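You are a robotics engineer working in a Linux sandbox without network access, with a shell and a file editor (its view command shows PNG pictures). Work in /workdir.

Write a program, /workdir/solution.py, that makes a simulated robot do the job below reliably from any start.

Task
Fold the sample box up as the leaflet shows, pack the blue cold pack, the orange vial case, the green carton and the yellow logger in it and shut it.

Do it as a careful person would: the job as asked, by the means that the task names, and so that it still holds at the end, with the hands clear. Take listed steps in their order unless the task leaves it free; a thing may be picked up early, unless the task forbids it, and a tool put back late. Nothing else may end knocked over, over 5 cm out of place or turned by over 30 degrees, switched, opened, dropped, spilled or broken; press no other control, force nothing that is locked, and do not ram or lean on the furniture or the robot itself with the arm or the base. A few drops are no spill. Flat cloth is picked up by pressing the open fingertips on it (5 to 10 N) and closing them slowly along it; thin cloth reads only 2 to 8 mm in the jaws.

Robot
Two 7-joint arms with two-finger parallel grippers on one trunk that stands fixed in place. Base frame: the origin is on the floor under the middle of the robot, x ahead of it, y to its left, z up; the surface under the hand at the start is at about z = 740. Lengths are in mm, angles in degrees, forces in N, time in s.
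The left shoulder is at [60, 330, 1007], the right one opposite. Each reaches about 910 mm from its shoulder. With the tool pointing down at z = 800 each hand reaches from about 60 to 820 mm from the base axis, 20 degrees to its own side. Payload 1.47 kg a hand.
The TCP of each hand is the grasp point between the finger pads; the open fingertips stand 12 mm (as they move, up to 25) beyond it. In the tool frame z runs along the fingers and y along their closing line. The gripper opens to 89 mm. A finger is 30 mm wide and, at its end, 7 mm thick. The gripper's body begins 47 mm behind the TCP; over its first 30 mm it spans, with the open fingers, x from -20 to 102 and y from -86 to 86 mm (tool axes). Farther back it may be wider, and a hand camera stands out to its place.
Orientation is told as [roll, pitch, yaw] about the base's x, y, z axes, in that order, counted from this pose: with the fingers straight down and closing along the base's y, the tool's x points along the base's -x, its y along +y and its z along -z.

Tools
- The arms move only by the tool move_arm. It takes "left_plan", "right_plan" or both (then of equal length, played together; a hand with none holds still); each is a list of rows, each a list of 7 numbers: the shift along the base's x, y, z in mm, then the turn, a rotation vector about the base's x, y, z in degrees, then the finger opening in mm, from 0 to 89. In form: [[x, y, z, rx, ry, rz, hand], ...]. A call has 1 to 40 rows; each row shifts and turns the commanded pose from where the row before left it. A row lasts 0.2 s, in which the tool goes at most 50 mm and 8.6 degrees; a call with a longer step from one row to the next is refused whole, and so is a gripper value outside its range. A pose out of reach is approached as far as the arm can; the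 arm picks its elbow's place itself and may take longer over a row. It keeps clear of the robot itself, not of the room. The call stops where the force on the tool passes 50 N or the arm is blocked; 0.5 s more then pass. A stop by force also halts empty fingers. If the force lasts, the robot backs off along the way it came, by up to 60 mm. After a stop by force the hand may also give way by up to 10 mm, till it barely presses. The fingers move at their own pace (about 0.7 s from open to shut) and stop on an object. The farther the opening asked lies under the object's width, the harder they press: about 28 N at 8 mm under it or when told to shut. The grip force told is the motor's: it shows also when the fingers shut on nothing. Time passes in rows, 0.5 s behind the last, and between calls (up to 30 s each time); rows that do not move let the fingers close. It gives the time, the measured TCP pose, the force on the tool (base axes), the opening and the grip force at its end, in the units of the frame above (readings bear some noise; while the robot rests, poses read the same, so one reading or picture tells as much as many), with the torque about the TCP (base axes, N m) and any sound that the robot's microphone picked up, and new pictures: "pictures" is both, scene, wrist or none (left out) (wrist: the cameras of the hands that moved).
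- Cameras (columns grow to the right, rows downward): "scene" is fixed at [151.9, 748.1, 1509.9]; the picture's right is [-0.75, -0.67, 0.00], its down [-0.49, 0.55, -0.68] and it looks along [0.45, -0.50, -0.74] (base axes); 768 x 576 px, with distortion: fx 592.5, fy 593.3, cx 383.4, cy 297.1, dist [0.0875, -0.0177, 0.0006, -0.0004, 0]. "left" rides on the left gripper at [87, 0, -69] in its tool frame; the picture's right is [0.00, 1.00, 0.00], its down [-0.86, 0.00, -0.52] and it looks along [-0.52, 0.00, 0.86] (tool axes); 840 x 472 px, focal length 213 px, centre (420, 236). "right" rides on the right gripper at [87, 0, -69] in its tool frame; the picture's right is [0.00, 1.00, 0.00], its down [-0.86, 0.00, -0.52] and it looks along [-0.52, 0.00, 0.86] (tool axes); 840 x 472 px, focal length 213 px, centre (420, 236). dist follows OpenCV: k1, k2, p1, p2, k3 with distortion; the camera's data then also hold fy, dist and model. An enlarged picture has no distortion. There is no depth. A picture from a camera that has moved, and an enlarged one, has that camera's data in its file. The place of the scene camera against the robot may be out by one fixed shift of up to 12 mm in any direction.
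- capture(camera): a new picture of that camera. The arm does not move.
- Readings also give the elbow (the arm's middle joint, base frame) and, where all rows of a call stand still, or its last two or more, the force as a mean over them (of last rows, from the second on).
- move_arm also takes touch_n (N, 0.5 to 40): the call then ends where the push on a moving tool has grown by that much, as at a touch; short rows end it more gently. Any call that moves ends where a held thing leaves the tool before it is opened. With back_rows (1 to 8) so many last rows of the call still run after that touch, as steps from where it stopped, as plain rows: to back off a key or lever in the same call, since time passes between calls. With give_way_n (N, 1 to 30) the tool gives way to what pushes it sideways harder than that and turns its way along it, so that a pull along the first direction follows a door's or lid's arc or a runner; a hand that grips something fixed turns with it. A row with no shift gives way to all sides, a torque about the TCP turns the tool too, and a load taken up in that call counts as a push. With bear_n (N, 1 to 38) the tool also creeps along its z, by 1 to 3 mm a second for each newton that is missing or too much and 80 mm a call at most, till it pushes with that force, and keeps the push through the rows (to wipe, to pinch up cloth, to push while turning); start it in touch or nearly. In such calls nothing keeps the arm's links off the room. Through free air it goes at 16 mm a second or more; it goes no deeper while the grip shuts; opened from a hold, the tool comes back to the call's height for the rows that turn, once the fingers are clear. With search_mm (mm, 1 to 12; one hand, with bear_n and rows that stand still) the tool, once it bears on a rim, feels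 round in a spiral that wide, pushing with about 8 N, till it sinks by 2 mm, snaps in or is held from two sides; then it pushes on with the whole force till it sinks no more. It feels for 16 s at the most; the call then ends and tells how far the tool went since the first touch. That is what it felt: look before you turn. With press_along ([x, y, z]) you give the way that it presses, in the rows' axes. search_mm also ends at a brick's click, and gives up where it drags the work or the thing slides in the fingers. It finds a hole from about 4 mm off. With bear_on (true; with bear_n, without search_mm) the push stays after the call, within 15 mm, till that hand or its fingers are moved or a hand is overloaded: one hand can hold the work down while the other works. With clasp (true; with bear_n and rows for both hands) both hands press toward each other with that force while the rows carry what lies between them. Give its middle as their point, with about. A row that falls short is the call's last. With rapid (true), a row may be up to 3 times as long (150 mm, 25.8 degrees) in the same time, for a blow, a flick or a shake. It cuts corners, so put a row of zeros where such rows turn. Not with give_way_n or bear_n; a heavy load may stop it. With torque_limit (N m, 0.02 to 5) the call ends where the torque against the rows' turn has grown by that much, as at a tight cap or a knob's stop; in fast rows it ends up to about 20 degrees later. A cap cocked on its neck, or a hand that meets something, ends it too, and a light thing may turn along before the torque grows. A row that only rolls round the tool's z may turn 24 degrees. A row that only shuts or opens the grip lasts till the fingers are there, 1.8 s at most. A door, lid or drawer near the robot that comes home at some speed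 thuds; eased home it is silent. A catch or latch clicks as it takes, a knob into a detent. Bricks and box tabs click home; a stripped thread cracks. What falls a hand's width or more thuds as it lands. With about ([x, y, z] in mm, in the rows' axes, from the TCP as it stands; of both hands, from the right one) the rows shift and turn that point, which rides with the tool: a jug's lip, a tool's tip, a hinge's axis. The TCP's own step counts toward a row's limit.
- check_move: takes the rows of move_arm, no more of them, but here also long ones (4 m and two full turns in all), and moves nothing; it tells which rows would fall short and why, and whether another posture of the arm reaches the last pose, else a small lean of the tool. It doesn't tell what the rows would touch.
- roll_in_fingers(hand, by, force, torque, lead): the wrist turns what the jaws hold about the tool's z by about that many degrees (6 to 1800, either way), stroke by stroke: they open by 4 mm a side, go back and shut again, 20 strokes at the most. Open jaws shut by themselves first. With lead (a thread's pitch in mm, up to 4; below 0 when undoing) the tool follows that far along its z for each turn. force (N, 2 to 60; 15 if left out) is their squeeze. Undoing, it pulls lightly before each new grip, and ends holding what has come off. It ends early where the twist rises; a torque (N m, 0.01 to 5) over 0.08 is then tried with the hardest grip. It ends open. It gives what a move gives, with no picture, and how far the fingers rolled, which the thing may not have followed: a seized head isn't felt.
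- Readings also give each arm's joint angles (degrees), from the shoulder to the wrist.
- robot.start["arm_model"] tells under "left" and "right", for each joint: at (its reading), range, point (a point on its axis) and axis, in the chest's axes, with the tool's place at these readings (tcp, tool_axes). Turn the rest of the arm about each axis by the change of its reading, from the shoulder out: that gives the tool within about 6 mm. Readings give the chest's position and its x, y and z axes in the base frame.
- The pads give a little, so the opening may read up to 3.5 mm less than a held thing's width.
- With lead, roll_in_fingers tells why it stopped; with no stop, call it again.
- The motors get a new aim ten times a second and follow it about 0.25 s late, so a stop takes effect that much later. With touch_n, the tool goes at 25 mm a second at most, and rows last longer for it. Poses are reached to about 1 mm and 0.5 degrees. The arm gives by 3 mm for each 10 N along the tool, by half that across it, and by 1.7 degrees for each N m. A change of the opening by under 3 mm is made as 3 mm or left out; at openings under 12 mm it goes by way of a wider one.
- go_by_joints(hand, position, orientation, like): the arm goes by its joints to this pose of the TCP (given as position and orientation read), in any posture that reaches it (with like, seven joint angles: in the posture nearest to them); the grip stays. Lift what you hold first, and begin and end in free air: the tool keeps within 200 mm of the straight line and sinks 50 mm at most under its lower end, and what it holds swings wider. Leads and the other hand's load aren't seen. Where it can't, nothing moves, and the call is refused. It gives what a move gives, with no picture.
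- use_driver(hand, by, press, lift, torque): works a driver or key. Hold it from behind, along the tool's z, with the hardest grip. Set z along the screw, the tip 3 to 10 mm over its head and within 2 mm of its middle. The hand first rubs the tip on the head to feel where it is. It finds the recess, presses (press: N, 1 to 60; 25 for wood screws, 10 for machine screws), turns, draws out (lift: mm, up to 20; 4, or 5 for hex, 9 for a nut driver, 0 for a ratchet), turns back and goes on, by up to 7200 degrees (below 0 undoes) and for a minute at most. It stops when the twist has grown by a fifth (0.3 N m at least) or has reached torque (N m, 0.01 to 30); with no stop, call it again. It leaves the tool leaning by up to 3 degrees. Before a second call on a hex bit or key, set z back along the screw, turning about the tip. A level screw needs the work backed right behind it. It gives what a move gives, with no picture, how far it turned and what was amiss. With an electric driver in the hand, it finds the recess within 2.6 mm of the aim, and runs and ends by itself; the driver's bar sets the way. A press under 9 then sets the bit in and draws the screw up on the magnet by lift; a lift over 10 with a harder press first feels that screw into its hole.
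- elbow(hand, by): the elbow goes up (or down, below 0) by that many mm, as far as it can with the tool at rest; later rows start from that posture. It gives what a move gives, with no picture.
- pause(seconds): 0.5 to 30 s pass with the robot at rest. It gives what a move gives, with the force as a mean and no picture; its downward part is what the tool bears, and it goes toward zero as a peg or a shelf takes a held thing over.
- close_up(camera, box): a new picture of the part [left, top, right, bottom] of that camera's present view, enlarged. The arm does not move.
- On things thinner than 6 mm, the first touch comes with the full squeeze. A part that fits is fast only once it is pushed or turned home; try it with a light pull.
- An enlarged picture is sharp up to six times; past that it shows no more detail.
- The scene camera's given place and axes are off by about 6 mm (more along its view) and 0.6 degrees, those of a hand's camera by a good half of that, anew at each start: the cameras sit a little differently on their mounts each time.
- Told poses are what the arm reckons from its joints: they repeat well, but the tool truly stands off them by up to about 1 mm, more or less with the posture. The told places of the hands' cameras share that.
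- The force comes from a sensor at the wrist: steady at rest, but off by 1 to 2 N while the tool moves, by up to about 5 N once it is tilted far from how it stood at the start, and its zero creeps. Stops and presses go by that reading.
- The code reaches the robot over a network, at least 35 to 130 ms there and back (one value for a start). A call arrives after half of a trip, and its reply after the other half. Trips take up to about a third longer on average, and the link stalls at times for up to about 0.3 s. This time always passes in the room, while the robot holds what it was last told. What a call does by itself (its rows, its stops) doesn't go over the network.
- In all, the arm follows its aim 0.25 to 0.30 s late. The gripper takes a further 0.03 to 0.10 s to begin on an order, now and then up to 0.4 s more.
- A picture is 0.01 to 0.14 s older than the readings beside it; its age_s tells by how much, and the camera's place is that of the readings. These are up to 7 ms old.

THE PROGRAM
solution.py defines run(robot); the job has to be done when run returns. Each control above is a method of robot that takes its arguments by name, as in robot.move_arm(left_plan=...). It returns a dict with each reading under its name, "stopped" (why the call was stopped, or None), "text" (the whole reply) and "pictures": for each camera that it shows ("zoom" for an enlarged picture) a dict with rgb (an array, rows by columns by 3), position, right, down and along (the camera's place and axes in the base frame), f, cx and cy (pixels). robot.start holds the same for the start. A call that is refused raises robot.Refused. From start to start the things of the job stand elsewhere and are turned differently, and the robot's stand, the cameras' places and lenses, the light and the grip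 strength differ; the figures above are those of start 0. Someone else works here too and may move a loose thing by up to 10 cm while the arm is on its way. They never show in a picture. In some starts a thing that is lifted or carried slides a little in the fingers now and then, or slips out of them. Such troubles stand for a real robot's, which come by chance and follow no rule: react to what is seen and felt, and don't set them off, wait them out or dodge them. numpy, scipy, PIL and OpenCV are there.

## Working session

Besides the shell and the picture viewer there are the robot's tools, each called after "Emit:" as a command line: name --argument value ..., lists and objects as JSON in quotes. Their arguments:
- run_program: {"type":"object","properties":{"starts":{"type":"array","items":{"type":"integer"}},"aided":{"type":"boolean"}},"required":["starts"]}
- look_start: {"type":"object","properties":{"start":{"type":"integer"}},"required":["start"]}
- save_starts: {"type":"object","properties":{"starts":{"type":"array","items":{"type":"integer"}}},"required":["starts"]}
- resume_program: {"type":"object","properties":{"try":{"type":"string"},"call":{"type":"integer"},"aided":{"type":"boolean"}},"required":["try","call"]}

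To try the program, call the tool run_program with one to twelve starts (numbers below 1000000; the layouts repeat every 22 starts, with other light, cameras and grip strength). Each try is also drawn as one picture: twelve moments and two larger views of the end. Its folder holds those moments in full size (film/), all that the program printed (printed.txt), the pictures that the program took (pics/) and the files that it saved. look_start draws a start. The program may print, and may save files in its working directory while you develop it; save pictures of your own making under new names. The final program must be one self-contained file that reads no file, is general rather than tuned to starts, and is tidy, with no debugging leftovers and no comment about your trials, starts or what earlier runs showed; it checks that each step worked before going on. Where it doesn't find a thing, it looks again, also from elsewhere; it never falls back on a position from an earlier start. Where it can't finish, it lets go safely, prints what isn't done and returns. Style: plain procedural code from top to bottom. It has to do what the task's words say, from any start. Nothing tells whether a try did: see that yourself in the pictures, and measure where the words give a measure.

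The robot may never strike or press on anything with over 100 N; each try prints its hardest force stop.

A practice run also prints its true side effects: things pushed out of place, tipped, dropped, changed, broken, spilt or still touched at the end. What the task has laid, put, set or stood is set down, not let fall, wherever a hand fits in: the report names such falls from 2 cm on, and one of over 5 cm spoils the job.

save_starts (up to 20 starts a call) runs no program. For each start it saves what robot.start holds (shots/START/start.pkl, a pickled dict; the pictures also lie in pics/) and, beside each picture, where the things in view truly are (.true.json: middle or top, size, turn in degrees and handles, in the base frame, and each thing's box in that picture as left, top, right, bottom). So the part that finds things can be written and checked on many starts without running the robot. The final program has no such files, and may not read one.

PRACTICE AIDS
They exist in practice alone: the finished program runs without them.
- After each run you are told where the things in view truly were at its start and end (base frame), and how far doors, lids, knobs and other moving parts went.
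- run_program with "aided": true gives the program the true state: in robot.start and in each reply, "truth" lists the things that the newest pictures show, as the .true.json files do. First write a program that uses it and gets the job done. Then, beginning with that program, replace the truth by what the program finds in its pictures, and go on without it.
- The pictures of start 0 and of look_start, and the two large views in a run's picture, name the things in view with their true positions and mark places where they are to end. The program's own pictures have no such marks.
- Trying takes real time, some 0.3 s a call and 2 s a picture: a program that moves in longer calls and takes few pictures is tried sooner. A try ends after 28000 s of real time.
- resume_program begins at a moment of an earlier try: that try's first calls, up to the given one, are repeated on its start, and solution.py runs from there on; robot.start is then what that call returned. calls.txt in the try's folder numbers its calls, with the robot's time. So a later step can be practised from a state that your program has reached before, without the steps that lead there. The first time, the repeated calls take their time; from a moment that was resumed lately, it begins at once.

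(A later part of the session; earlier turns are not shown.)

```bash
cd /workdir && cat dev/p1_core.py dev/p2_vision.py
```

```text
"""Fold the sample box, pack its four things and shut it.

Box frame: u across the blank, v toward the lid, z up from the table; origin in the middle of the base.
A pose is (x, y, z, yaw, lean_x, lean_y, opening); the lean tells where the wrist stands off the vertical.
"""
import re
from types import SimpleNamespace

import cv2
import numpy as np
from scipy.optimize import least_squares
from scipy.spatial.transform import Rotation

DOWN = np.diag([-1.0, 1.0, -1.0])
SIDE = {"left": 1, "right": -1}
SHOULDER = {"left": np.array([60.0, 330.0]), "right": np.array([60.0, -330.0])}

CAMERA_OUT = {"left": 270, "right": -270}  # yaw that turns a hand's camera away from the other hand
PARKING = {"left": (450.0, 500.0), "right": (480.0, -150.0)}
REACH = 708.0  # mm from shoulder to wrist that the arm is asked for at most
TABLE = 740.0

state = SimpleNamespace(robot=None, now={}, aim={}, carried=None, mount={hand: np.zeros(6) for hand in SIDE},
                        top=None, free=None, box=None, folds={}, loose=set())


class Failed(Exception):
    """A step could not be done."""


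# ---------------------------------------------------------------- geometry

def turn(x, y, z):
    return Rotation.from_rotvec([x, y, z], degrees=True).as_matrix()


def unit(angle):
    return np.array([np.cos(np.radians(angle)), np.sin(np.radians(angle))])


def heading(vector):
    return np.degrees(np.arctan2(vector[1], vector[0]))


def wrap(angle, period=360):
    return (angle + period / 2) % period - period / 2


def axes(pose):
    return turn(-pose[5], pose[4], 0) @ turn(0, 0, pose[3]) @ DOWN


def tip_length(opening):
    return np.interp(opening, [0, 20, 45, 60, 70, 89], [25, 25, 23, 20.5, 18, 12])


def tip_pose(point, yaw, opening, lean=(0, 0), finger=None):
    """Pose with the fingertips' middle at point, or the pad edge of the finger lying toward `finger`."""
    pose = np.array([0, 0, 0, yaw, *lean, opening], float)
    tool = axes(pose)
    across = 0 if finger is None else np.sign(tool[:2, 1] @ finger) * opening / 2
    pose[:3] = point - tool @ [0, across, tip_length(opening)]
    return pose


def box_axes():
    return turn(0, 0, state.box[2])


def box_point(u, v, z):
    return np.array([*state.box[:2], TABLE]) + box_axes() @ [u, v, z]


def in_box(points):
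    """(u, v) of points given in the base frame."""
    return (points[..., :2] - state.box[:2]) @ box_axes()[:2, :2]


def box_pose(point, yaw, opening, lean=(0, 0), finger=None):
    """tip_pose with everything given in the box frame."""
    flat = box_axes()[:2, :2]
    return tip_pose(box_point(*point), yaw + state.box[2], opening, flat @ lean,
                    None if finger is None else flat @ finger)


def shifted(pose, x=0.0, y=0.0, z=0.0):
    return pose + [x, y, z, 0, 0, 0, 0]


def opened(pose, opening):
    return np.array([*pose[:6], opening])


def at_least(pose, height):
    return shifted(pose, z=max(0.0, TABLE + height - pose[2]))


def carried_along(pose, was, now):
    """The pose that stands to the box at `now` as this one did at `was`."""
    spin = turn(0, 0, now[2] - was[2])[:2, :2]
    return np.array([*(spin @ (pose[:2] - was[:2]) + now[:2]), pose[2], pose[3] + now[2] - was[2], *(spin @ pose[4:6]), pose[6]])


def stretch(hand, pose):
    """How far the wrist stands from the shoulder."""
    return np.linalg.norm(pose[:3] - 272 * axes(pose)[:, 2] - [*SHOULDER[hand], 1007])


def within_reach(hand, pose):
    """The pose, leant about its fingertips toward the shoulder if the arm is too short for it."""
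    tip = pose[:3] + tip_length(pose[6]) * axes(pose)[:, 2]
    toward = unit(heading(SHOULDER[hand] - pose[:2]))
    for extra in range(30):
        leant = tip_pose(tip, pose[3], pose[6], pose[4:6] + extra * toward)
        if stretch(hand, leant) < REACH + 8:
            break
    return leant


# ---------------------------------------------------------------- moving

def note(reply):
    state.now.update(reply)
    return reply


def measured(hand):
    """The hand's pose as read; its yaw is counted on as the wrist is wound."""
    position = np.array(state.now[hand + "_position"])
    tool = Rotation.from_euler("xyz", state.now[hand + "_orientation"], degrees=True).as_matrix()
    lean = np.degrees(np.arccos(min(1, tool[2, 2]))) * unit(heading(tool[:2, 2]))
    yaw = heading((turn(lean[1], -lean[0], 0) @ tool)[:2, 0])
    wound = SIDE[hand] * (state.now[hand + "_joint angles"][6] + 180) + heading(position[:2] - SHOULDER[hand])
    opening = state.aim[hand][6] if hand in state.aim else round(state.now[hand + "_grip_width"])
    return np.array([*position, wound + wrap(yaw - wound), *lean, opening])


def force(hand):
    return np.array(state.now[hand + "_ft_force"])


def move(hand, *poses, step=45.0, loaded=False, still=0, **options):
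    """Go through the poses; returns why the arm stopped early, if it did.

    With loaded, the way starts at the last aim, so that a push is kept up. The robot also halts
    when card that was only pressed or pushed leaves the fingers; from there the way is taken up again.
    """
    last = state.aim[hand] if loaded else measured(hand)
    poses = [within_reach(hand, pose) for pose in poses]
    rows, ahead = [], []
    for index, pose in enumerate(poses):
        change = pose - last
        swing = abs(change[3]) + np.hypot(*change[4:6])
        count = int(max(1, np.ceil(np.linalg.norm(change[:3]) / step), np.ceil(swing / 8)))
        for goal in np.linspace(last, pose, count + 1)[1:]:
            spin = Rotation.from_matrix(axes(goal) @ axes(last).T).as_rotvec(degrees=True)
            rows.append([*map(float, goal[:3] - last[:3]), *map(float, spin), float(pose[6])])
            ahead.append(poses[index:])
            last = goal
    rows += [[0.0] * 6 + [float(last[6])]] * still
    state.aim[hand] = last
    for first in range(0, len(rows), 40):
        reply = note(state.robot.move_arm(**{hand + "_plan": rows[first:first + 40]}, **options))
        why = reply["stopped"] or ("out of reach" if "out of reach" in reply["text"] else None)
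        if why:
            state.aim[hand] = measured(hand)
            row = re.search(r"row (\d+)", why)
            if row and "held thing" in why and state.carried is None:
                rest = ahead[first + int(row[1]) - 1:]
                return move(hand, *(rest[0] if rest else [last]), step=step, still=still, **options)
            return why
    return None


def touch(hand, way, newtons=2.0, step=1.5):
    """Creep along way until the tool meets something; tells whether it did."""
    return move(hand, shifted(measured(hand), *way), step=step, touch_n=newtons) is not None


def grip(hand, opening, loaded=False):
    move(hand, opened(state.aim[hand] if loaded else measured(hand), opening), loaded=loaded)


def glide(hand, *poses, **options):
    """A move through free air."""
    if move(hand, *poses, **options):
        raise Failed("the %s arm was stopped on its way" % hand)


def rise(hand, height):
    glide(hand, at_least(measured(hand), height))


def travel(hand, pose, height=110.0):
    """Go up, over and down to the pose."""
    start = measured(hand)
    height = max(height, min(start[2], pose[2]) - TABLE)
    way = [opened(at_least(start, height), start[6])] if start[2] < TABLE + height - 1 else []
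    way += [at_least(pose, height)] if pose[2] < TABLE + height - 1 else []
    glide(hand, *way, pose)


def park(hand):
    pose = measured(hand)
    travel(hand, tip_pose(np.array([*PARKING[hand], TABLE + 200]), pose[3], pose[6]), height=130)


def unfold_arm(hand, pose):
    """Bring the arm to a pose in free air, elbow up and in line with the hand."""
    bearing = heading(pose[:2] - SHOULDER[hand])
    like = [-SIDE[hand] * bearing, 20, 0, 100, 0, 60, SIDE[hand] * (pose[3] - bearing) - 180]
    orientation = Rotation.from_matrix(axes(pose) @ DOWN).as_euler("xyz", degrees=True)
    note(state.robot.go_by_joints(hand=hand, position=pose[:3].tolist(), orientation=orientation.tolist(),
                                  like=[float(angle) for angle in like]))
    state.aim[hand] = measured(hand)


def wait(seconds):
    note(state.robot.pause(seconds=seconds))


# ---------------------------------------------------------------- the blank and the things

def blank_panels():
    """name: (parent, a point of the crease, the way out from the crease, outline), all in the flat blank."""
    def strip(v0, half0, v1, half1):
        return [(-half0, v0), (half0, v0), (half1, v1), (-half1, v1)]

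    panels = {"base": (None, (0, 0), (0, 1), strip(-81.5, 101.5, 81.5, 101.5)),
              "front wall": ("base", (0, -81.5), (0, -1), strip(-81.5, 103, -134.5, 103)),
              "wall top": ("front wall", (0, -134.5), (0, -1), strip(-134.5, 103, -141.5, 103)),
              "inner wall": ("wall top", (0, -141.5), (0, -1), strip(-141.5, 98.5, -192.5, 95.5)),
              "back wall": ("base", (0, 81.5), (0, 1), strip(81.5, 101.5, 134.5, 101.5)),
              "lid": ("back wall", (0, 134.5), (0, 1), strip(134.5, 97, 288, 97)),
              "flap": ("lid", (0, 288), (0, 1), strip(288, 92, 330, 80))}
    side = np.array([(101.5, -76.5), (154, -76.5), (154, 76.5), (101.5, 76.5)])
    ear = np.array([(104.5, 76.5), (152, 76.5), (152, 116.5), (142, 137.5), (104.5, 137.5)])
    wing = np.array([(97, 139), (118, 152), (132, 169), (141, 191), (141, 262.5), (97, 279.5)])
    for sign, name in FLANK.items():
        panels[name + " side"] = ("base", (101.5 * sign, 0), (sign, 0), side * [sign, 1])
        panels[name + " wing"] = ("lid", (97 * sign, 0), (sign, 0), wing * [sign, 1])
        for end, which in END.items():
            panels["%s %s ear" % (name, which)] = (name + " side", (0, 78 * end), (0, end), ear * [sign, end])
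    return {name: SimpleNamespace(parent=parent, crease=np.array([*crease, 0.0]), axis=np.cross([*out, 0], [0, 0, 1]),
                                  outline=np.c_[outline, np.zeros(len(outline))])
            for name, (parent, crease, out, outline) in panels.items()}


def thing(name, size, place, squeeze, *colours):
    """Each colour tells from log(red / green) and log(blue / green) which pixels may show the thing; a second one is for glare."""
    return SimpleNamespace(name=name, size=np.array(size, float), place=np.array(place, float), squeeze=squeeze,
                           colours=colours, at=None, packed=False)


FLANK, END = {-1: "near", 1: "far"}, {-1: "front", 1: "back"}
PANELS = blank_panels()
THINGS = [thing("blue cold pack", (85, 50, 20), (-41, 30), 7, lambda red, blue: (blue - red > 0.33) & (blue > 0.08)),
          thing("orange vial case", (80, 40, 22), (43, -28), 7, lambda red, blue: red > 0.22 + 0.3 * abs(blue)),
          thing("green carton", (75, 35, 22), (-42, -31), 4, lambda red, blue: (red < -0.36) & (blue < -0.2),
                lambda red, blue: (red < -0.265) & (blue < -0.14)),
          thing("yellow logger", (62, 34, 18), (45, 35), 7, lambda red, blue: (red > 0) & (blue < np.minimum(-0.44, -0.16 - 2 * red)))]


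def panel_frames(box, folds):
    """Each panel's (rotation, shift) from the flat blank into the base frame."""
    frames = {None: (turn(0, 0, box[2]), np.array([*box[:2], TABLE + 1.5]))}
    for name, part in PANELS.items():
        rotation, shift = frames[part.parent]
        if folds.get(name):
            fold = turn(*(part.axis * folds[name]))
            rotation, shift = rotation @ fold, shift + rotation @ (part.crease - fold @ part.crease)
        frames[name] = rotation, shift
    return frames


# ---------------------------------------------------------------- pictures

MAP_CORNER, MAP_SIZE = np.array([100.0, -700.0]), np.array([900, 1500])


def take_view(hand):
    """A new picture of the hand's camera as colour ratios, balanced on the grey gripper and then on the green table."""
    picture = note(state.robot.capture(camera=hand))["pictures"][hand]
    rgb = cv2.GaussianBlur(picture["rgb"].astype(np.float32), (0, 0), 0.7) + 3
    grey = np.median(rgb[425:465, 300:540], axis=(0, 1))
    rgb *= 130 / grey
    rgb[390:] = 1
    red, blue, lit = np.log(rgb[..., 0] / rgb[..., 1]), np.log(rgb[..., 2] / rgb[..., 1]), rgb.max(axis=2) > 45
    greenish = lit & (abs(red + 0.2) < 0.11) & (abs(blue + 0.12) < 0.14)
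    if greenish.mean() > 0.02:
        red, blue = red - np.median(red[greenish]) - 0.19, blue - np.median(blue[greenish]) - 0.15
    return SimpleNamespace(hand=hand, red=red, blue=blue, lit=lit, tinted=rgb.max(axis=2) > 25, tan=red - 0.5 * blue,
                           table=lit & (abs(red + 0.19) < 0.09) & (abs(blue + 0.15) < 0.1),
                           eye=np.array(picture["position"], float), f=picture["f"],
                           axes=np.array([picture[key] for key in ("right", "down", "along")], float),
                           centre=np.array([picture["cx"], picture["cy"]]) - 0.5)


def camera(view):
    """Place and axes of the view's camera, put right by what is known of its mount."""
    mount = state.mount[view.hand]
    return view.eye + mount[:3] @ view.axes, turn(*mount[3:]) @ view.axes


def project(view, points):
    eye, frame = camera(view)
    seen = (points - eye) @ frame.T
    return view.centre + view.f * seen[..., :2] / np.maximum(seen[..., 2:], 1e-3)


def on_plane(view, pixels, height=0.0):
    """Where the pixels' rays meet a level plane that high above the table."""
    eye, frame = camera(view)
    rays = (pixels - view.centre) / view.f @ frame[:2] + frame[2]
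    return eye[:2] + rays[..., :2] * (TABLE + height - eye[2]) / np.minimum(rays[..., 2:], -1e-3)


def sample(image, pixels):
    pixels = np.clip(pixels, -9, 9999).astype(np.float32)
    return cv2.remap(image.astype(np.float32), pixels[..., 0], pixels[..., 1], cv2.INTER_LINEAR)


def from_above(view, image, cell):
    """The image laid on the table, as a map with x down its rows."""
    x, y = np.mgrid[:MAP_SIZE[0]:cell, :MAP_SIZE[1]:cell] + MAP_CORNER[:, None, None]
    return sample(image, project(view, np.dstack([x, y, np.full_like(x, TABLE)])))


def card_shadow(view, box, folds, cell):
    """Map of the part of the table that the card hides from the camera."""
    eye = camera(view)[0]
    mask = np.zeros(-(-MAP_SIZE // cell), np.uint8)
    frames = panel_frames(box, folds)
    for name, part in PANELS.items():
        rays = part.outline @ frames[name][0].T + frames[name][1] - eye
        spots = eye[:2] + rays[:, :2] * (TABLE + 1.5 - eye[2]) / np.minimum(rays[:, 2:], -20)
        cv2.fillConvexPoly(mask, np.round((spots - MAP_CORNER)[:, ::-1] * 16 / cell).astype(np.int32), 1, shift=4)
    return mask


# ---------------------------------------------------------------- finding the box

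def rough_fit(view, starts, scanned=()):
    """Move the model, and swing the scanned panels, till it covers the most card and the least table."""
    evidence = from_above(view, (view.lit & (view.tan > 0.24)) - 0.3 * (view.lit & (view.tan < 0.12)) - view.table, 3)

    def score(box, folds):
        return cv2.mean(evidence * card_shadow(view, box, folds, 3))[0]

    def climb(box, folds):
        best = score(box, folds)
        for step in (32, 16, 8, 4, 2):
            while True:
                near = [box + step * sign * way for way in np.diag([1, 1, 0.25]) for sign in (1, -1)]
                scores = [score(other, folds) for other in near]
                if max(scores) <= best + 1e-5:
                    break
                best, box = max(scores), near[int(np.argmax(scores))]
        return best, box

    folds = dict(state.folds)
    for _ in range(2 if scanned else 1):
        starts = [max((climb(np.array(start, float), folds) for start in starts), key=lambda found: found[0])[1]]
        for name in scanned:
            swing = max(range(-40, 41, 4), key=lambda by: score(starts[0], {**folds, name: state.folds[name] + by}) - 4e-6 * abs(by))
            folds[name] = state.folds[name] + swing
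    return starts[0], folds


def outline_matches(view, box, folds, reach):
    """For points on the model's silhouette, the card's edge within `reach` pixels across it.

    Returns {panel: (points in the flat blank, edge pixels, edge normals)}.
    """
    frames, mask = panel_frames(box, folds), card_shadow(view, box, folds, 1)
    offsets = np.arange(-reach - 3, reach + 3.1, 0.5)
    matches = {}
    for name, part in PANELS.items():
        def pixels(points):
            return project(view, points @ frames[name][0].T + frames[name][1])

        sides = [np.linspace(a, b, 2 + int(np.linalg.norm(b - a) / 4))
                 for a, b in zip(part.outline, np.roll(part.outline, 1, axis=0))]
        points = np.vstack([side[1:-1] for side in sides])
        along = pixels(np.vstack([side[2:] for side in sides])) - pixels(points)
        normals = along[:, ::-1] * [1, -1] / np.maximum(np.linalg.norm(along, axis=1), 1e-9)[:, None]
        for_out = np.sum(normals * (pixels(points) - pixels(0.9 * points + 0.1 * part.outline.mean(axis=0))), axis=1)
        normals *= np.sign(for_out)[:, None]
        points[:, 2] = 1.5 * np.sign(np.sum(normals * (pixels(points + [0, 0, 1]) - pixels(points)), axis=1))
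        line = pixels(points)[:, None] + offsets[:, None] * normals[:, None]
        outside = on_plane(view, pixels(points) + 3 * normals, 1.5) - MAP_CORNER
        tan, lit = sample(view.tan, line), sample(view.lit, line)
        drop = np.maximum(tan[:, 4:-8] - tan[:, 8:-4], 0) * (tan[:, :-12] > 0.24) * (tan[:, 12:] < 0.14) * (lit[:, 12:] > 0.9)
        weight = drop ** 4 * (abs(np.arange(drop.shape[1]) - np.argmax(drop, axis=1)[:, None]) <= 3)
        found = (drop.max(axis=1) > 0.1) & (sample(mask, outside[:, None, ::-1])[:, 0] < 0.5)
        if found.any():
            across = weight[found] @ offsets[6:-6] / weight[found].sum(axis=1)
            matches[name] = points[found], pixels(points[found]) + across[:, None] * normals[found], normals[found]
    return matches


def fine_fit(views, box, folds, calibrated=()):
    """Fit place, folds and the mounts of the calibrated hands' cameras to the card's edges.

    Returns the place, the folds and the edges' misses in pixels.
    """
    names = sorted(state.loose)
    prior = np.array([*box, *[folds[name] for name in names], *np.zeros(6 * len(calibrated))])
    slack = np.array([8, 8, 3] + [5] * len(names) + [3, 3, 3, 0.4, 0.4, 0.4] * len(calibrated))

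    def unpack(values):
        state.mount.update(zip(calibrated, values[3 + len(names):].reshape(-1, 6)))
        return values[:3], {**folds, **dict(zip(names, values[3:]))}

    def misses(values):
        frames = panel_frames(*unpack(values))
        gaps = [np.sum((project(view, points @ frames[name][0].T + frames[name][1]) - edge) * normals, axis=1)
                for view, found in zip(views, matches) for name, (points, edge, normals) in found.items()]
        return np.concatenate([*gaps, (values - prior) / slack])

    values = prior
    for reach in (10, 6, 3):
        matches = [outline_matches(view, *unpack(values), reach) for view in views]
        values = least_squares(misses, values, loss="cauchy", f_scale=reach / 4, x_scale=slack, max_nfev=15).x
    gaps = misses(values)[:-len(prior)]
    return *unpack(values), gaps


def misfit(view, box, folds):
    """Areas (mm2) of table seen where the model has card, and of card seen beside the model."""
    def grown(mask, by):
        return cv2.dilate(mask.astype(np.uint8), np.ones((by, by))) > 0

    shadow = card_shadow(view, box, folds, 3) > 0
    things = np.any([colour(view.red, view.blue) for item in THINGS for colour in item.colours], axis=0)
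    elsewhere = ~grown(cv2.medianBlur(things.astype(np.uint8), 5), 19)
    bare, card = (from_above(view, ~grown(~(mask & elsewhere), 5), 3) for mask in (view.table, view.lit & (view.tan > 0.26)))
    return 9 * bare[~grown(~shadow, 7)].sum(), 9 * card[grown(shadow, 19) & ~grown(shadow, 7)].sum()


def box_agrees(view, box, folds, gaps):
    return np.sum(abs(gaps) < 1.5) > max(40, 0.6 * len(gaps)) and max(misfit(view, box, folds)) < 500


def see_box(hand, scanned=()):
    """Bring the model up to date with one picture; tells whether the two agree."""
    view = take_view(hand)
    nearby = [state.box + [*(60 * unit(way)), spin] for way in range(0, 360, 90) for spin in (-15, 15)]
    for starts, swung in (([state.box], scanned), ([state.box], sorted(state.loose)), (nearby, scanned)):
        guess = rough_fit(view, starts, swung)
        box, folds, gaps = fine_fit([view], *guess)
        if box_agrees(view, box, folds, gaps):
            state.box = box
            state.folds.update({name: folds[name] for name in swung})
            return True
    return False


def look_at_box(hand, *scanned):
    """Find the box and the scanned folds anew: from where the hand is, then from higher up."""
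    for _ in range(3):
        if see_box(hand, scanned):
            return
        glide(hand, shifted(measured(hand), z=50))
    raise Failed("the box does not look as it should by now")


def approach(hand, pose, height=110.0):
    """Look at the box from above the pose, then go down to where the pose is by that look."""
    was = state.box
    travel(hand, at_least(pose, height), height)
    look_at_box(hand)
    travel(hand, carried_along(pose, was, state.box), height)


# ---------------------------------------------------------------- finding the things

def corners(item, at, floor=0.0, inset=0.0):
    """The eight corners of the thing lying at (x, y, heading), that high above the table."""
    cube = np.mgrid[-0.5:1, -0.5:1, -0.5:1].reshape(3, -1).T * (item.size - 2 * inset)
    return cube @ turn(0, 0, at[2]).T + [at[0], at[1], TABLE + floor + item.size[2] / 2]


def patches(view, item):
    """Outlines of all that has the thing's colour."""
    for colour in item.colours:
        mask = (colour(view.red, view.blue) & view.tinted).astype(np.uint8)
        mask = cv2.morphologyEx(cv2.medianBlur(mask, 3), cv2.MORPH_CLOSE, np.ones((5, 5)))
        yield from cv2.findContours(mask, cv2.RETR_EXTERNAL, cv2.CHAIN_APPROX_SIMPLE)[0]


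def sight(view, item, floor=0.0):
    """Fit the thing's rounded block to each patch of its colour; returns the best (x, y, heading), or None."""
    ways = unit(np.arange(0, 360, 15))
    found = []
    for outline in patches(view, item):
        hull = cv2.convexHull(outline)[:, 0]
        spots = on_plane(view, hull, floor + item.size[2] / 2)
        middle = (spots.min(axis=0) + spots.max(axis=0)) / 2
        if len(hull) < 4 or not 0.5 < cv2.contourArea(spots.astype(np.float32)) / np.prod(item.size[:2]) < 3.5:
            continue
        scale = (np.array([*middle, TABLE + floor]) - view.eye) @ view.axes[2] / view.f

        def misses(values):
            block = project(view, corners(item, values, floor, 3))
            gaps = np.max(block @ ways, axis=0) - np.max(hull @ ways, axis=0)
            return np.append(gaps * scale + values[3], values[3] - 2)

        fits = [least_squares(misses, [*middle, angle, 2], loss="soft_l1", max_nfev=20) for angle in (0, 60, 120)]
        best = min(fits, key=lambda fit: fit.cost)
        miss = np.sqrt(np.mean(best.fun ** 2)) + 0.3 * abs(best.x[3] - 2)
        if miss < 2.8 and cv2.pointPolygonTest(state.top, tuple(best.x[:2]), True) > -20:
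            found.append((miss, best.x[:3]))
    return min(found, key=lambda each: each[0], default=(None, None))[1]


def views_from(hand, stands):
    """One view from each (x, y, height, yaw), taken only when it is asked for."""
    for x, y, height, yaw in stands:
        travel(hand, tip_pose(np.array([x, y, TABLE + height]), yaw, 89))
        yield take_view(hand)


BLANK_STANDS = [(550, 200, 180, 90), (560, 200, 140, 180), (540, 220, 180, 270)]
THING_STANDS = [(560, -20, 200, -90), (620, -150, 240, -180), (560, -150, 240, -270)]
SPARE_STANDS = [(680, -250, 170, -130), (460, -300, 170, -230), (560, 40, 200, -180), (520, -80, 260, -30)]


def find_thing(item):
    """Search the table and the tray for the thing."""
    for view in views_from("right", THING_STANDS + SPARE_STANDS):
        item.at = sight(view, item)
        if item.at is not None:
            return
    raise Failed("the %s was not found" % item.name)


def map_table(views):
    """Keep the outline of the table top and a map of where it is bare."""
    seen = np.max([from_above(view, view.table, 4) for view in views], axis=0) > 0.5
    state.free = cv2.morphologyEx(seen.astype(np.uint8), cv2.MORPH_OPEN, np.ones((5, 5)))
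    outlines = cv2.findContours(state.free, cv2.RETR_EXTERNAL, cv2.CHAIN_APPROX_SIMPLE)[0]
    if not outlines:
        raise Failed("the table was not seen")
    state.top = cv2.convexHull((max(outlines, key=cv2.contourArea)[:, 0, ::-1] * 4 + MAP_CORNER).astype(np.float32))[:, 0]


def survey():
    """See the blank from all sides, which also tells how the cameras sit on their mounts, and find the things."""
    for hand in SIDE:
        unfold_arm(hand, tip_pose(np.array([*PARKING[hand], TABLE + 240]), CAMERA_OUT[hand], 89))
    state.folds = dict.fromkeys(PANELS, 0.0)
    for shift in ([0, 0, 0, 0], [-40, 70, 40, 20], [30, -50, 20, -20]):
        views = list(views_from("left", np.add(BLANK_STANDS, shift)))
        park("left")
        views += views_from("right", np.add(THING_STANDS, shift))
        park("right")
        for view in views[:3]:
            guess = rough_fit(view, [(570, 170, yaw) for yaw in range(-45, 300, 45)])
            box, folds, gaps = fine_fit(views, *guess, calibrated=list(SIDE))
            if all(box_agrees(each, box, folds, gaps) for each in views):
                state.box = np.array([*box[:2], wrap(box[2] - 90) + 90])
                map_table(views)
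                for item in THINGS:
                    item.at = next((at for at in (sight(each, item) for each in views[:2:-1]) if at is not None), None)
                    if item.at is None:
                        find_thing(item)
                return
            state.mount = {hand: np.zeros(6) for hand in SIDE}
    raise Failed("the flat box was not found")
```

```bash
cd /workdir && cat dev/p3_things.py dev/p4_fold.py
```

```text
# ---------------------------------------------------------------- handling the things

def floor_under(item):
    """The tray's floor stands above the table by the thickness of the card."""
    return 3.0 * np.all(abs(in_box(item.at)) < [100, 80])


def grasp(item):
    """The pose that has the thing between the pads. A far one is reached by leaning along it, and turns as they close."""
    bearing = heading(item.at[:2] - SHOULDER["right"])
    skew = wrap(item.at[2] - bearing, 180)
    for lean in range(0, 48, 3):
        along = bearing + skew - np.clip(skew, -0.5 * lean, 0.5 * lean) * (abs(skew) > 40)
        tip = [*(item.at[:2] + 0.15 * lean * unit(along)), TABLE + floor_under(item) + 4 + 14 * np.sin(np.radians(lean))]
        pose = tip_pose(np.array(tip), along - 180, item.size[1], -lean * unit(along))
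        if stretch("right", pose) < REACH:
            return opened(pose, item.size[1] + 13 + 0.7 * abs(along - bearing - skew))
    raise Failed("the %s lies out of reach" % item.name)


def locate(item):
    """Look at the thing from just above, following it if it lies elsewhere by now."""
    for attempt in range(7):
        was = item.at
        travel("right", opened(shifted(grasp(item), *(min(attempt, 2) * 20 * unit(137 * attempt)), 78 + 6 * attempt), 89))
        item.at = sight(take_view("right"), item, floor_under(item))
        if item.at is None:
            find_thing(item)
        elif np.linalg.norm(item.at[:2] - was[:2]) < 25 and abs(wrap(item.at[2] - was[2], 180)) < 20:
            return
    raise Failed("the %s could not be made out" % item.name)


def holds(item):
    """Tells whether the thing is between the fingers; if not, the hand is taken clear."""
    held = abs(state.now["right_grip_width"] - item.size[1] + 1) < 5 and state.now["right_finger_force"] > 1.5
    state.carried = item if held else None
    if not held:
        grip("right", item.size[1] + 13)
        rise("right", 110)
    return held


def take(item):
    """Close the fingers on the thing; tells whether they have it."""
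    pose = grasp(item)
    grip("right", pose[6])
    glide("right", shifted(pose, z=36))
    if not move("right", pose, step=5, touch_n=4):
        grip("right", item.size[1] - item.squeeze)
    return holds(item)


def carry(item, goal):
    """Take the held thing to the goal's height and then across to it; tells whether it is still held."""
    for _ in range(3):
        here = measured("right")
        stopped = move("right", shifted(here, z=max(0, goal[2] - here[2])), opened(goal, here[6]), step=30)
        if not holds(item):
            return False
        if not stopped:
            return True
    raise Failed("the way of the %s is blocked" % item.name)


def set_down(item, pose):
    """Lower the thing to about the pose, till it is felt to stand, and let it go; tells whether it was held till then."""
    if not carry(item, shifted(pose, z=30)):
        return False
    touch("right", (0, 0, -36), 4, step=3)
    if not holds(item):
        return False
    state.carried = None
    grip("right", item.size[1] + 7)
    rise("right", 110)
    return True


def area_map(points):
    """Map of the table within the hull of the points."""
    spots = np.round((points[:, :2] - MAP_CORNER)[:, ::-1] / 4).astype(np.int32)
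    return cv2.fillConvexPoly(np.zeros_like(state.free), cv2.convexHull(spots), 1) > 0


def footprint(item, margin):
    return area_map(corners(item, item.at, inset=-margin))


def swept(places, margin, names=tuple(PANELS)):
    """Map of the table that these panels of the flat blank cover on its way through the places, and that far round them."""
    outline = np.vstack([PANELS[name].outline for name in names])
    covered = np.any([area_map(outline @ turn(0, 0, yaw).T + [x, y, 0])
                      for was, now in zip(places, places[1:]) for x, y, yaw in np.linspace(was, now, 16)], axis=0)
    return cv2.distanceTransform((~covered).astype(np.uint8), cv2.DIST_L2, 5) * 4 <= margin


def free_spot(item, taken):
    """The nearest place within easy reach with room for the thing and the fingers."""
    bare = ((state.free > 0) | footprint(item, 16)) & ~taken
    for other in THINGS:
        if other is not item and not other.packed:
            bare &= ~footprint(other, 4)
    room = cv2.distanceTransform(bare.astype(np.uint8), cv2.DIST_L2, 5) * 4
    cells = np.moveaxis(np.indices(room.shape), 0, -1) * 4 + MAP_CORNER
    room *= abs(np.linalg.norm(cells - SHOULDER["right"], axis=2) - 530) < 150
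    if room.max() < 44:
        raise Failed("there is no room to put the %s aside" % item.name)
    spots = cells[room >= min(room.max(), 64)]
    return spots[np.argmin(np.linalg.norm(spots - item.at[:2], axis=1))]


def put_aside(item, taken):
    """Move the thing to a free spot, if it lies in the way or too far off to be packed with an upright hand."""
    def awkward():
        return (taken & footprint(item, 0)).any() or grasp(item)[4:6].any()

    for _ in range(6):
        if awkward():
            locate(item)
        if not awkward():
            return
        shift = free_spot(item, taken) - item.at[:2]
        goal = shifted(grasp(item), *shift)
        if take(item) and carry(item, shifted(goal, z=34)) and set_down(item, goal):
            state.free |= footprint(item, 16) & area_map(state.top)
            item.at = item.at + [*shift, 0]
    raise Failed("the %s could not be put aside" % item.name)


def slide_in_fingers(item, height):
    """How far the thing, held that high over the tray, has slid toward the hand's camera, as its near end shows."""
    view = take_view("right")
    ends = [in_box(on_plane(view, outline[:, 0], height))[:, 0].max()
            for outline in patches(view, item) if cv2.contourArea(outline) > 2500]
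    return np.clip(min(ends) + 1 - item.size[0] / 2 - in_box(measured("right"))[0], -15, 15) if ends else 0.0


def lies_well(item):
    """In its place, and clear of where the lid's wings and flap come down."""
    return np.linalg.norm(in_box(item.at) - item.place) < 9 and np.all(abs(in_box(corners(item, item.at)) - [0, 2]) < [88, 64])


def pack(item):
    """Set the thing down in its place in the tray, anew if it slips or is seen to lie badly."""
    def place(slid=0.0):
        return box_pose((item.place[0] - slid, item.place[1], 7), -180, item.size[1])

    for _ in range(7):
        locate(item)
        if item.packed and lies_well(item):
            return
        item.packed = False
        if grasp(item)[4:6].any() and not floor_under(item):
            put_aside(item, swept([state.box, state.box], 20, ("base", "flap")))
        elif take(item) and carry(item, shifted(place(), z=69)):
            see_box("right")
            goal = place(slide_in_fingers(item, 72))
            item.packed = carry(item, shifted(goal, z=69)) and set_down(item, goal)
            item.at = np.array([*goal[:2], state.box[2]])
    raise Failed("the %s could not be packed" % item.name)


# ---------------------------------------------------------------- folding

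ACROSS, ALONG = np.array([1.0, 0.0]), np.array([0.0, 1.0])
OTHER = {"left": "right", "right": "left"}
GIVE = 0.6  # mm that a fingertip yields sideways for each newton


def holder(hand, u, v, lean=25, turned=0):
    """Pose of a shut hand that is about to hold the card down, leaning away from the other hand."""
    return box_pose((u, v, 22), CAMERA_OUT[hand] + turned, 0, lean * unit(90 * SIDE[hand] + turned))


def hold(hand, pose):
    """Press the card on the table. The push is slanted to make up for the way the arm bends under it."""
    slant = 0.3 * unit(heading(SHOULDER[hand] - pose[:2])) * (stretch(hand, pose) / REACH) ** 2
    approach(hand, pose, height=130)
    for newtons in (31, 28, 25):
        if touch(hand, (0, 0, -24), 4) and not move(hand, still=4, bear_n=newtons, bear_on=True, press_along=[*slant, -1]):
            return
        rise(hand, pose[2] - TABLE)
    raise Failed("the card could not be held down")


def flap(name, crease, inward, length, yaw, spring=1.5, most=173):
    """A panel to be folded: it pushes back on the finger with `spring` N at least, and can go over by `most` degrees."""
    return SimpleNamespace(name=name, crease=np.array(crease, float), inward=np.array(inward, float), length=length, yaw=yaw,
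                           spring=spring, most=most)


def flap_pose(part, out, z, opening, tilt):
    """Pose with the working pad's edge `out` mm outside the crease and z above the table."""
    return box_pose((*(part.crease - out * part.inward), z), part.yaw, opening, -tilt * part.inward, -part.inward)


def flap_contact(part, angle):
    """Where the pad's edge stands (out, z) to hold the flap at that angle."""
    cos, sin = unit(angle)
    below = np.interp(angle, [45, 90], [10, 14])
    if angle <= 90:
        return part.length * cos + np.interp(angle, [45, 90], [-5, 0]), max(1.0, part.length * sin - below)
    radius = part.length - below
    return radius * cos + 1.5 * sin, 1.5 + radius * sin - 1.5 * cos


def pry(hand, part):
    """Lift a flat flap by the pad's friction on its edge, far enough for it to stay off the table."""
    length = part.length
    for attempt in range(6):
        squeeze = 15.0 + 0.6 * attempt
        approach(hand, flap_pose(part, length + 6, 6, 89, 3), height=105)
        inward, held_at = box_axes() @ [*part.inward, 0], measured(OTHER[hand])[:2]
        touch(hand, (0, 0, -10), 3)
        low = max(measured(hand)[2], flap_pose(part, 0, 0.7 + 0.4 * ((attempt + 1) % 3 - 1), 89, 3)[2])
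        way = [flap_pose(part, out, 0, 89, 3) for out in (length + 6, length, length - 5)]
        for pose, z in zip(way, (low, low, low - 1)):
            pose[2] = z
        free = force(hand)
        move(hand, *way, step=3, still=3)
        for _ in range(3):
            push = (free - force(hand)) @ inward
            if not 2 < push < squeeze - 1.5:
                break
            move(hand, shifted(state.aim[hand], *(GIVE * (squeeze - push) * inward)), loaded=True, step=3, still=3)
        if push < 2:
            continue
        radius = length - GIVE * squeeze
        arc = [shifted(state.aim[hand], *(radius * (1 - cos) * inward + [0, 0, (radius + 3) * sin]))
               for cos, sin in map(unit, 44 * np.linspace(0, 1, 11) ** 1.5)]
        move(hand, *arc, loaded=True, still=3)
        push = (free - force(hand)) @ inward
        move(hand, shifted(state.aim[hand], *(-34 * inward)), loaded=True, step=12)
        state.box = state.box + [*(measured(OTHER[hand])[:2] - held_at), 0]
        if push > 2:
            state.folds[part.name] = 15.0
            state.loose.add(part.name)
            return
    raise Failed("the %s would not come off the table" % part.name)


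def push_up(hand, part, angle):
    """Push a flap over to the angle, prying it off the table first if need be; returns the way back."""
    angles = np.linspace(10, angle, int(angle / 6))
    for _ in range(3):
        if state.folds[part.name] < 8:
            pry(hand, part)
        way = [flap_pose(part, *flap_contact(part, a), 60 if a < 70 else 30, 5) for a in angles]
        outside = flap_pose(part, part.length + 8, 30, 60, 5)
        if np.linalg.norm(measured(hand)[:2] - outside[:2]) > 55 or measured(hand)[2] > TABLE + 100:
            travel(hand, outside, height=105)
        glide(hand, outside, still=2)
        free = force(hand)
        glide(hand, shifted(outside, z=-28.5), *way, still=2)
        if np.linalg.norm(force(hand) - free) >= part.spring:
            return [pose for pose, a in zip(way, angles) if a >= 0.5 * angle][::-2]
        state.folds[part.name] = 0.0
    raise Failed("the %s slips off the finger" % part.name)


def set_fold(hand, part, angle, seconds, least, stand):
    """Fold the flap to the angle and keep it there, so that its crease sets before it springs back.

    That is done again, further and longer, till the flap is seen from `stand` to rest at `least` degrees or more.
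    """
    riders = [name for name, panel in PANELS.items() if panel.parent == part.name]
    for _ in range(4):
        back = push_up(hand, part, angle)
        wait(seconds)
        glide(hand, *back, shifted(back[-1], z=60), loaded=True)
        state.folds[part.name] = 0.57 * angle - 2
        state.loose.update(riders)
        travel(hand, box_pose(stand, part.yaw, 89))
        look_at_box(hand, part.name, *riders)
        if state.folds[part.name] >= least:
            return
        angle, seconds = min(part.most, angle + 2 + 1.5 * (least - state.folds[part.name])), min(30, 1.5 * seconds)
    raise Failed("the %s keeps springing back" % part.name)


def side_wall(sign, facing=1):
    return flap(FLANK[sign] + " side", (101.5 * sign, 20 * facing), -sign * ACROSS, 52.5, 180 + 90 * facing)


def carry_box(hand, *places):
    """Slide the box, pinched by a wall, through the places (x, y, yaw)."""
    start, was = shifted(measured(hand), z=1.5), state.box
    stops = [was, *places]
    way = [carried_along(start, was, place) for first, last in zip(stops, stops[1:])
           for place in np.linspace(first, last, 2 + int(abs(last[2] - first[2]) / 4))[1:]]
    glide(hand, *way, step=20)
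    state.box = np.array(places[-1], float)


def work_places():
    """The blank's way to where both hands reach all of it; one that lies the wrong way round is swung lid toward the robot."""
    edge = state.top[:, 0].min()
    x = np.clip(edge + 85, 525, 550)
    y = np.interp(x, [525, 550], [232, 212])
    swing = [(max(500, edge + 60), y, yaw) for yaw in (state.box[2], 0) if state.box[2] > 60]
    return [np.array(place, float) for place in (*swing, (x, y, 0))]


def clear_the_way():
    places = work_places()
    taken = swept([state.box, *places], 6) | swept(places[-1:] * 2, 40)
    for item in sorted(THINGS, key=lambda each: each.at[1]):
        put_aside(item, taken)


def bring_to_work_place():
    """Stand the nearer side up where the blank lies, and slide the blank by it."""
    facing = 1 if state.box[2] < 90 else -1
    turned = 90 * (facing - 1) - 0.5 * wrap(state.box[2], 180)
    short = np.clip(stretch("right", holder("right", 0, -50 * facing, turned=turned)) - REACH, 0, 35)
    hold("right", holder("right", -short * facing, -50 * facing, turned=turned))
    part = side_wall(-facing, facing)
    push_up("left", part, 90)
    glide("left", box_pose((*part.crease, 30), part.yaw, 10), loaded=True)
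    grip("left", 0)
    state.folds[part.name] = 55.0
    park("right")
    carry_box("left", *work_places())
    glide("left", box_pose((*(part.crease - 22 * part.inward), 30), part.yaw, 64), step=6, still=2)
    travel("left", box_pose((0, 60, 130), 270, 89))
    look_at_box("left", part.name)


def raise_sides():
    hold("right", holder("right", 0, -50))
    for sign in FLANK:
        set_fold("left", side_wall(sign), 163, 10, 87, (0, 50, 110))
        state.folds[FLANK[sign] + " front ear"] = state.folds[FLANK[sign] + " back ear"]


def fold_ear(hand, sign):
    """Sweep an ear round its crease with the inner finger, then squeeze it toward its wall.

    The left hand does the back ears and the right hand the front ears.
    """
    end = SIDE[hand]

    def pose(u, v, opening, z=10.0):
        return box_pose((sign * u, end * v, z), CAMERA_OUT[hand], opening, 15 * end * ALONG, -sign * ACROSS)

    name = "%s %s ear" % (FLANK[sign], END[end])
    approach(hand, pose(140, 137, 20, 75))
    outside = max(140, 126 - 59 * np.sin(np.radians(state.folds[name])))
    way = []
    for fold in np.linspace(0, 120, 11):
        cos, sin = unit(fold)
        u = 102.5 - 44 * sin + np.interp(fold, [0, 70, 110], [14, 7, -3])
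        way.append(pose(u, 93 + 44 * cos, max(20, 5 * np.ceil((126 - u) / 5))))
    squeeze = [pose(103 - opening, v, opening) for opening, v in ((32, 58), (24, 52), (20, 50))]
    glide(hand, pose(outside, 137, 20, 65), pose(outside, 137, 20), *way, *squeeze, still=2)
    wait(3)
    clear = pose(70, 98, 60)
    glide(hand, way[-1], way[-3], clear, shifted(clear, z=80), loaded=True)
    state.folds[name] = 90.0
    state.loose.discard(name)


def fold_ears():
    for sign in (1, -1):
        fold_ear("left", sign)
    park("right")
    hold("left", holder("left", 0, 58, lean=12))
    for sign in (1, -1):
        fold_ear("right", sign)


def roll_inner_wall(part):
    """The leading finger rolls the inner wall over the ears while the other comes to back the front wall."""
    outline = np.array([[0, 0], [7, 0], [13, 11]]) @ turn(0, 0, 25)[:2, :2].T

    def leading(crease, angle, radius):
        along, normal = unit(180 - angle), unit(270 - angle)
        v, z = crease + radius * along + (1.5 + np.max(-outline @ normal)) * normal
        return box_pose((0, v, z), -180, 55, -25 * ALONG, ALONG)

    rising = [leading(np.array([-81.5, 1.5]), angle, 92) for angle in np.linspace(35, 90, 8)]
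    curling = [leading(np.array([-80.0, 54.5]), angle, 39) for angle in np.linspace(100, 180, 9)]
    travel("right", shifted(rising[0], *(box_axes() @ [0, -25, 0])), height=150)
    glide("right", *rising, *curling)
    for z, opening, tilt in ((36, 45, 25), (33, 41, 12), (31, 36, 0), (23, 30, 0), (12, 29, 0)):
        move("right", flap_pose(part, 1, z, opening, tilt), loaded=True, step=4)
    for attempt in range(4):
        for out, z, opening in ((1, -attempt, 26), (1, 8, 18), (-3.5, 8, 0)):
            move("right", flap_pose(part, out, z, opening, 0), loaded=True, step=4, still=2)
        if state.now["right_grip_width"] < 13:
            grip("right", 30)
            rise("right", 100)
            return
    raise Failed("the inner wall would not go home")


def press_tabs_home():
    for u in (0, -55, 55):
        travel("right", box_pose((u, -76, 70), -180, 0), height=0)
        touch("right", (0, 0, -20), 4)
        move("right", still=5, bear_n=20, press_along=[0, 0, -1])
        rise("right", 95)


def close_front():
    part = flap("front wall", (0, -81.5), ALONG, 111, -180, spring=0, most=92)
    set_fold("right", part, 92, 10, 26, (0, -100, 140))
    roll_inner_wall(part)
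    press_tabs_home()
    state.loose.clear()
    state.folds.update(dict.fromkeys(("near side", "far side", "front wall", "wall top", "inner wall"), 90.0))
    park("left")
    travel("right", box_pose((0, -30, 130), -180, 89))
    look_at_box("right")


def lid_wing(sign, v):
    return flap(FLANK[sign] + " wing", (97 * sign, v), -sign * ACROSS, 44, 270)


def fold_wings_and_flap():
    """Slide the tray toward the right hand, so that it can hold the lid down, and crease the lid's three flaps."""
    travel("right", box_pose((0, -78, 30), -180, 40))
    grip("right", 0)
    carry_box("right", work_places()[-1] - [0, 120, 0])
    grip("right", 40)
    hold("right", holder("right", 0, 168))
    for sign in FLANK:
        pry("left", lid_wing(sign, 215))
        set_fold("left", lid_wing(sign, 245), 170, 8, 89, (0, 270, 110))
    set_fold("left", flap("flap", (0, 288), -ALONG, 42, 180), 120, 3, 50, (0, 265, 110))
    park("right")
```

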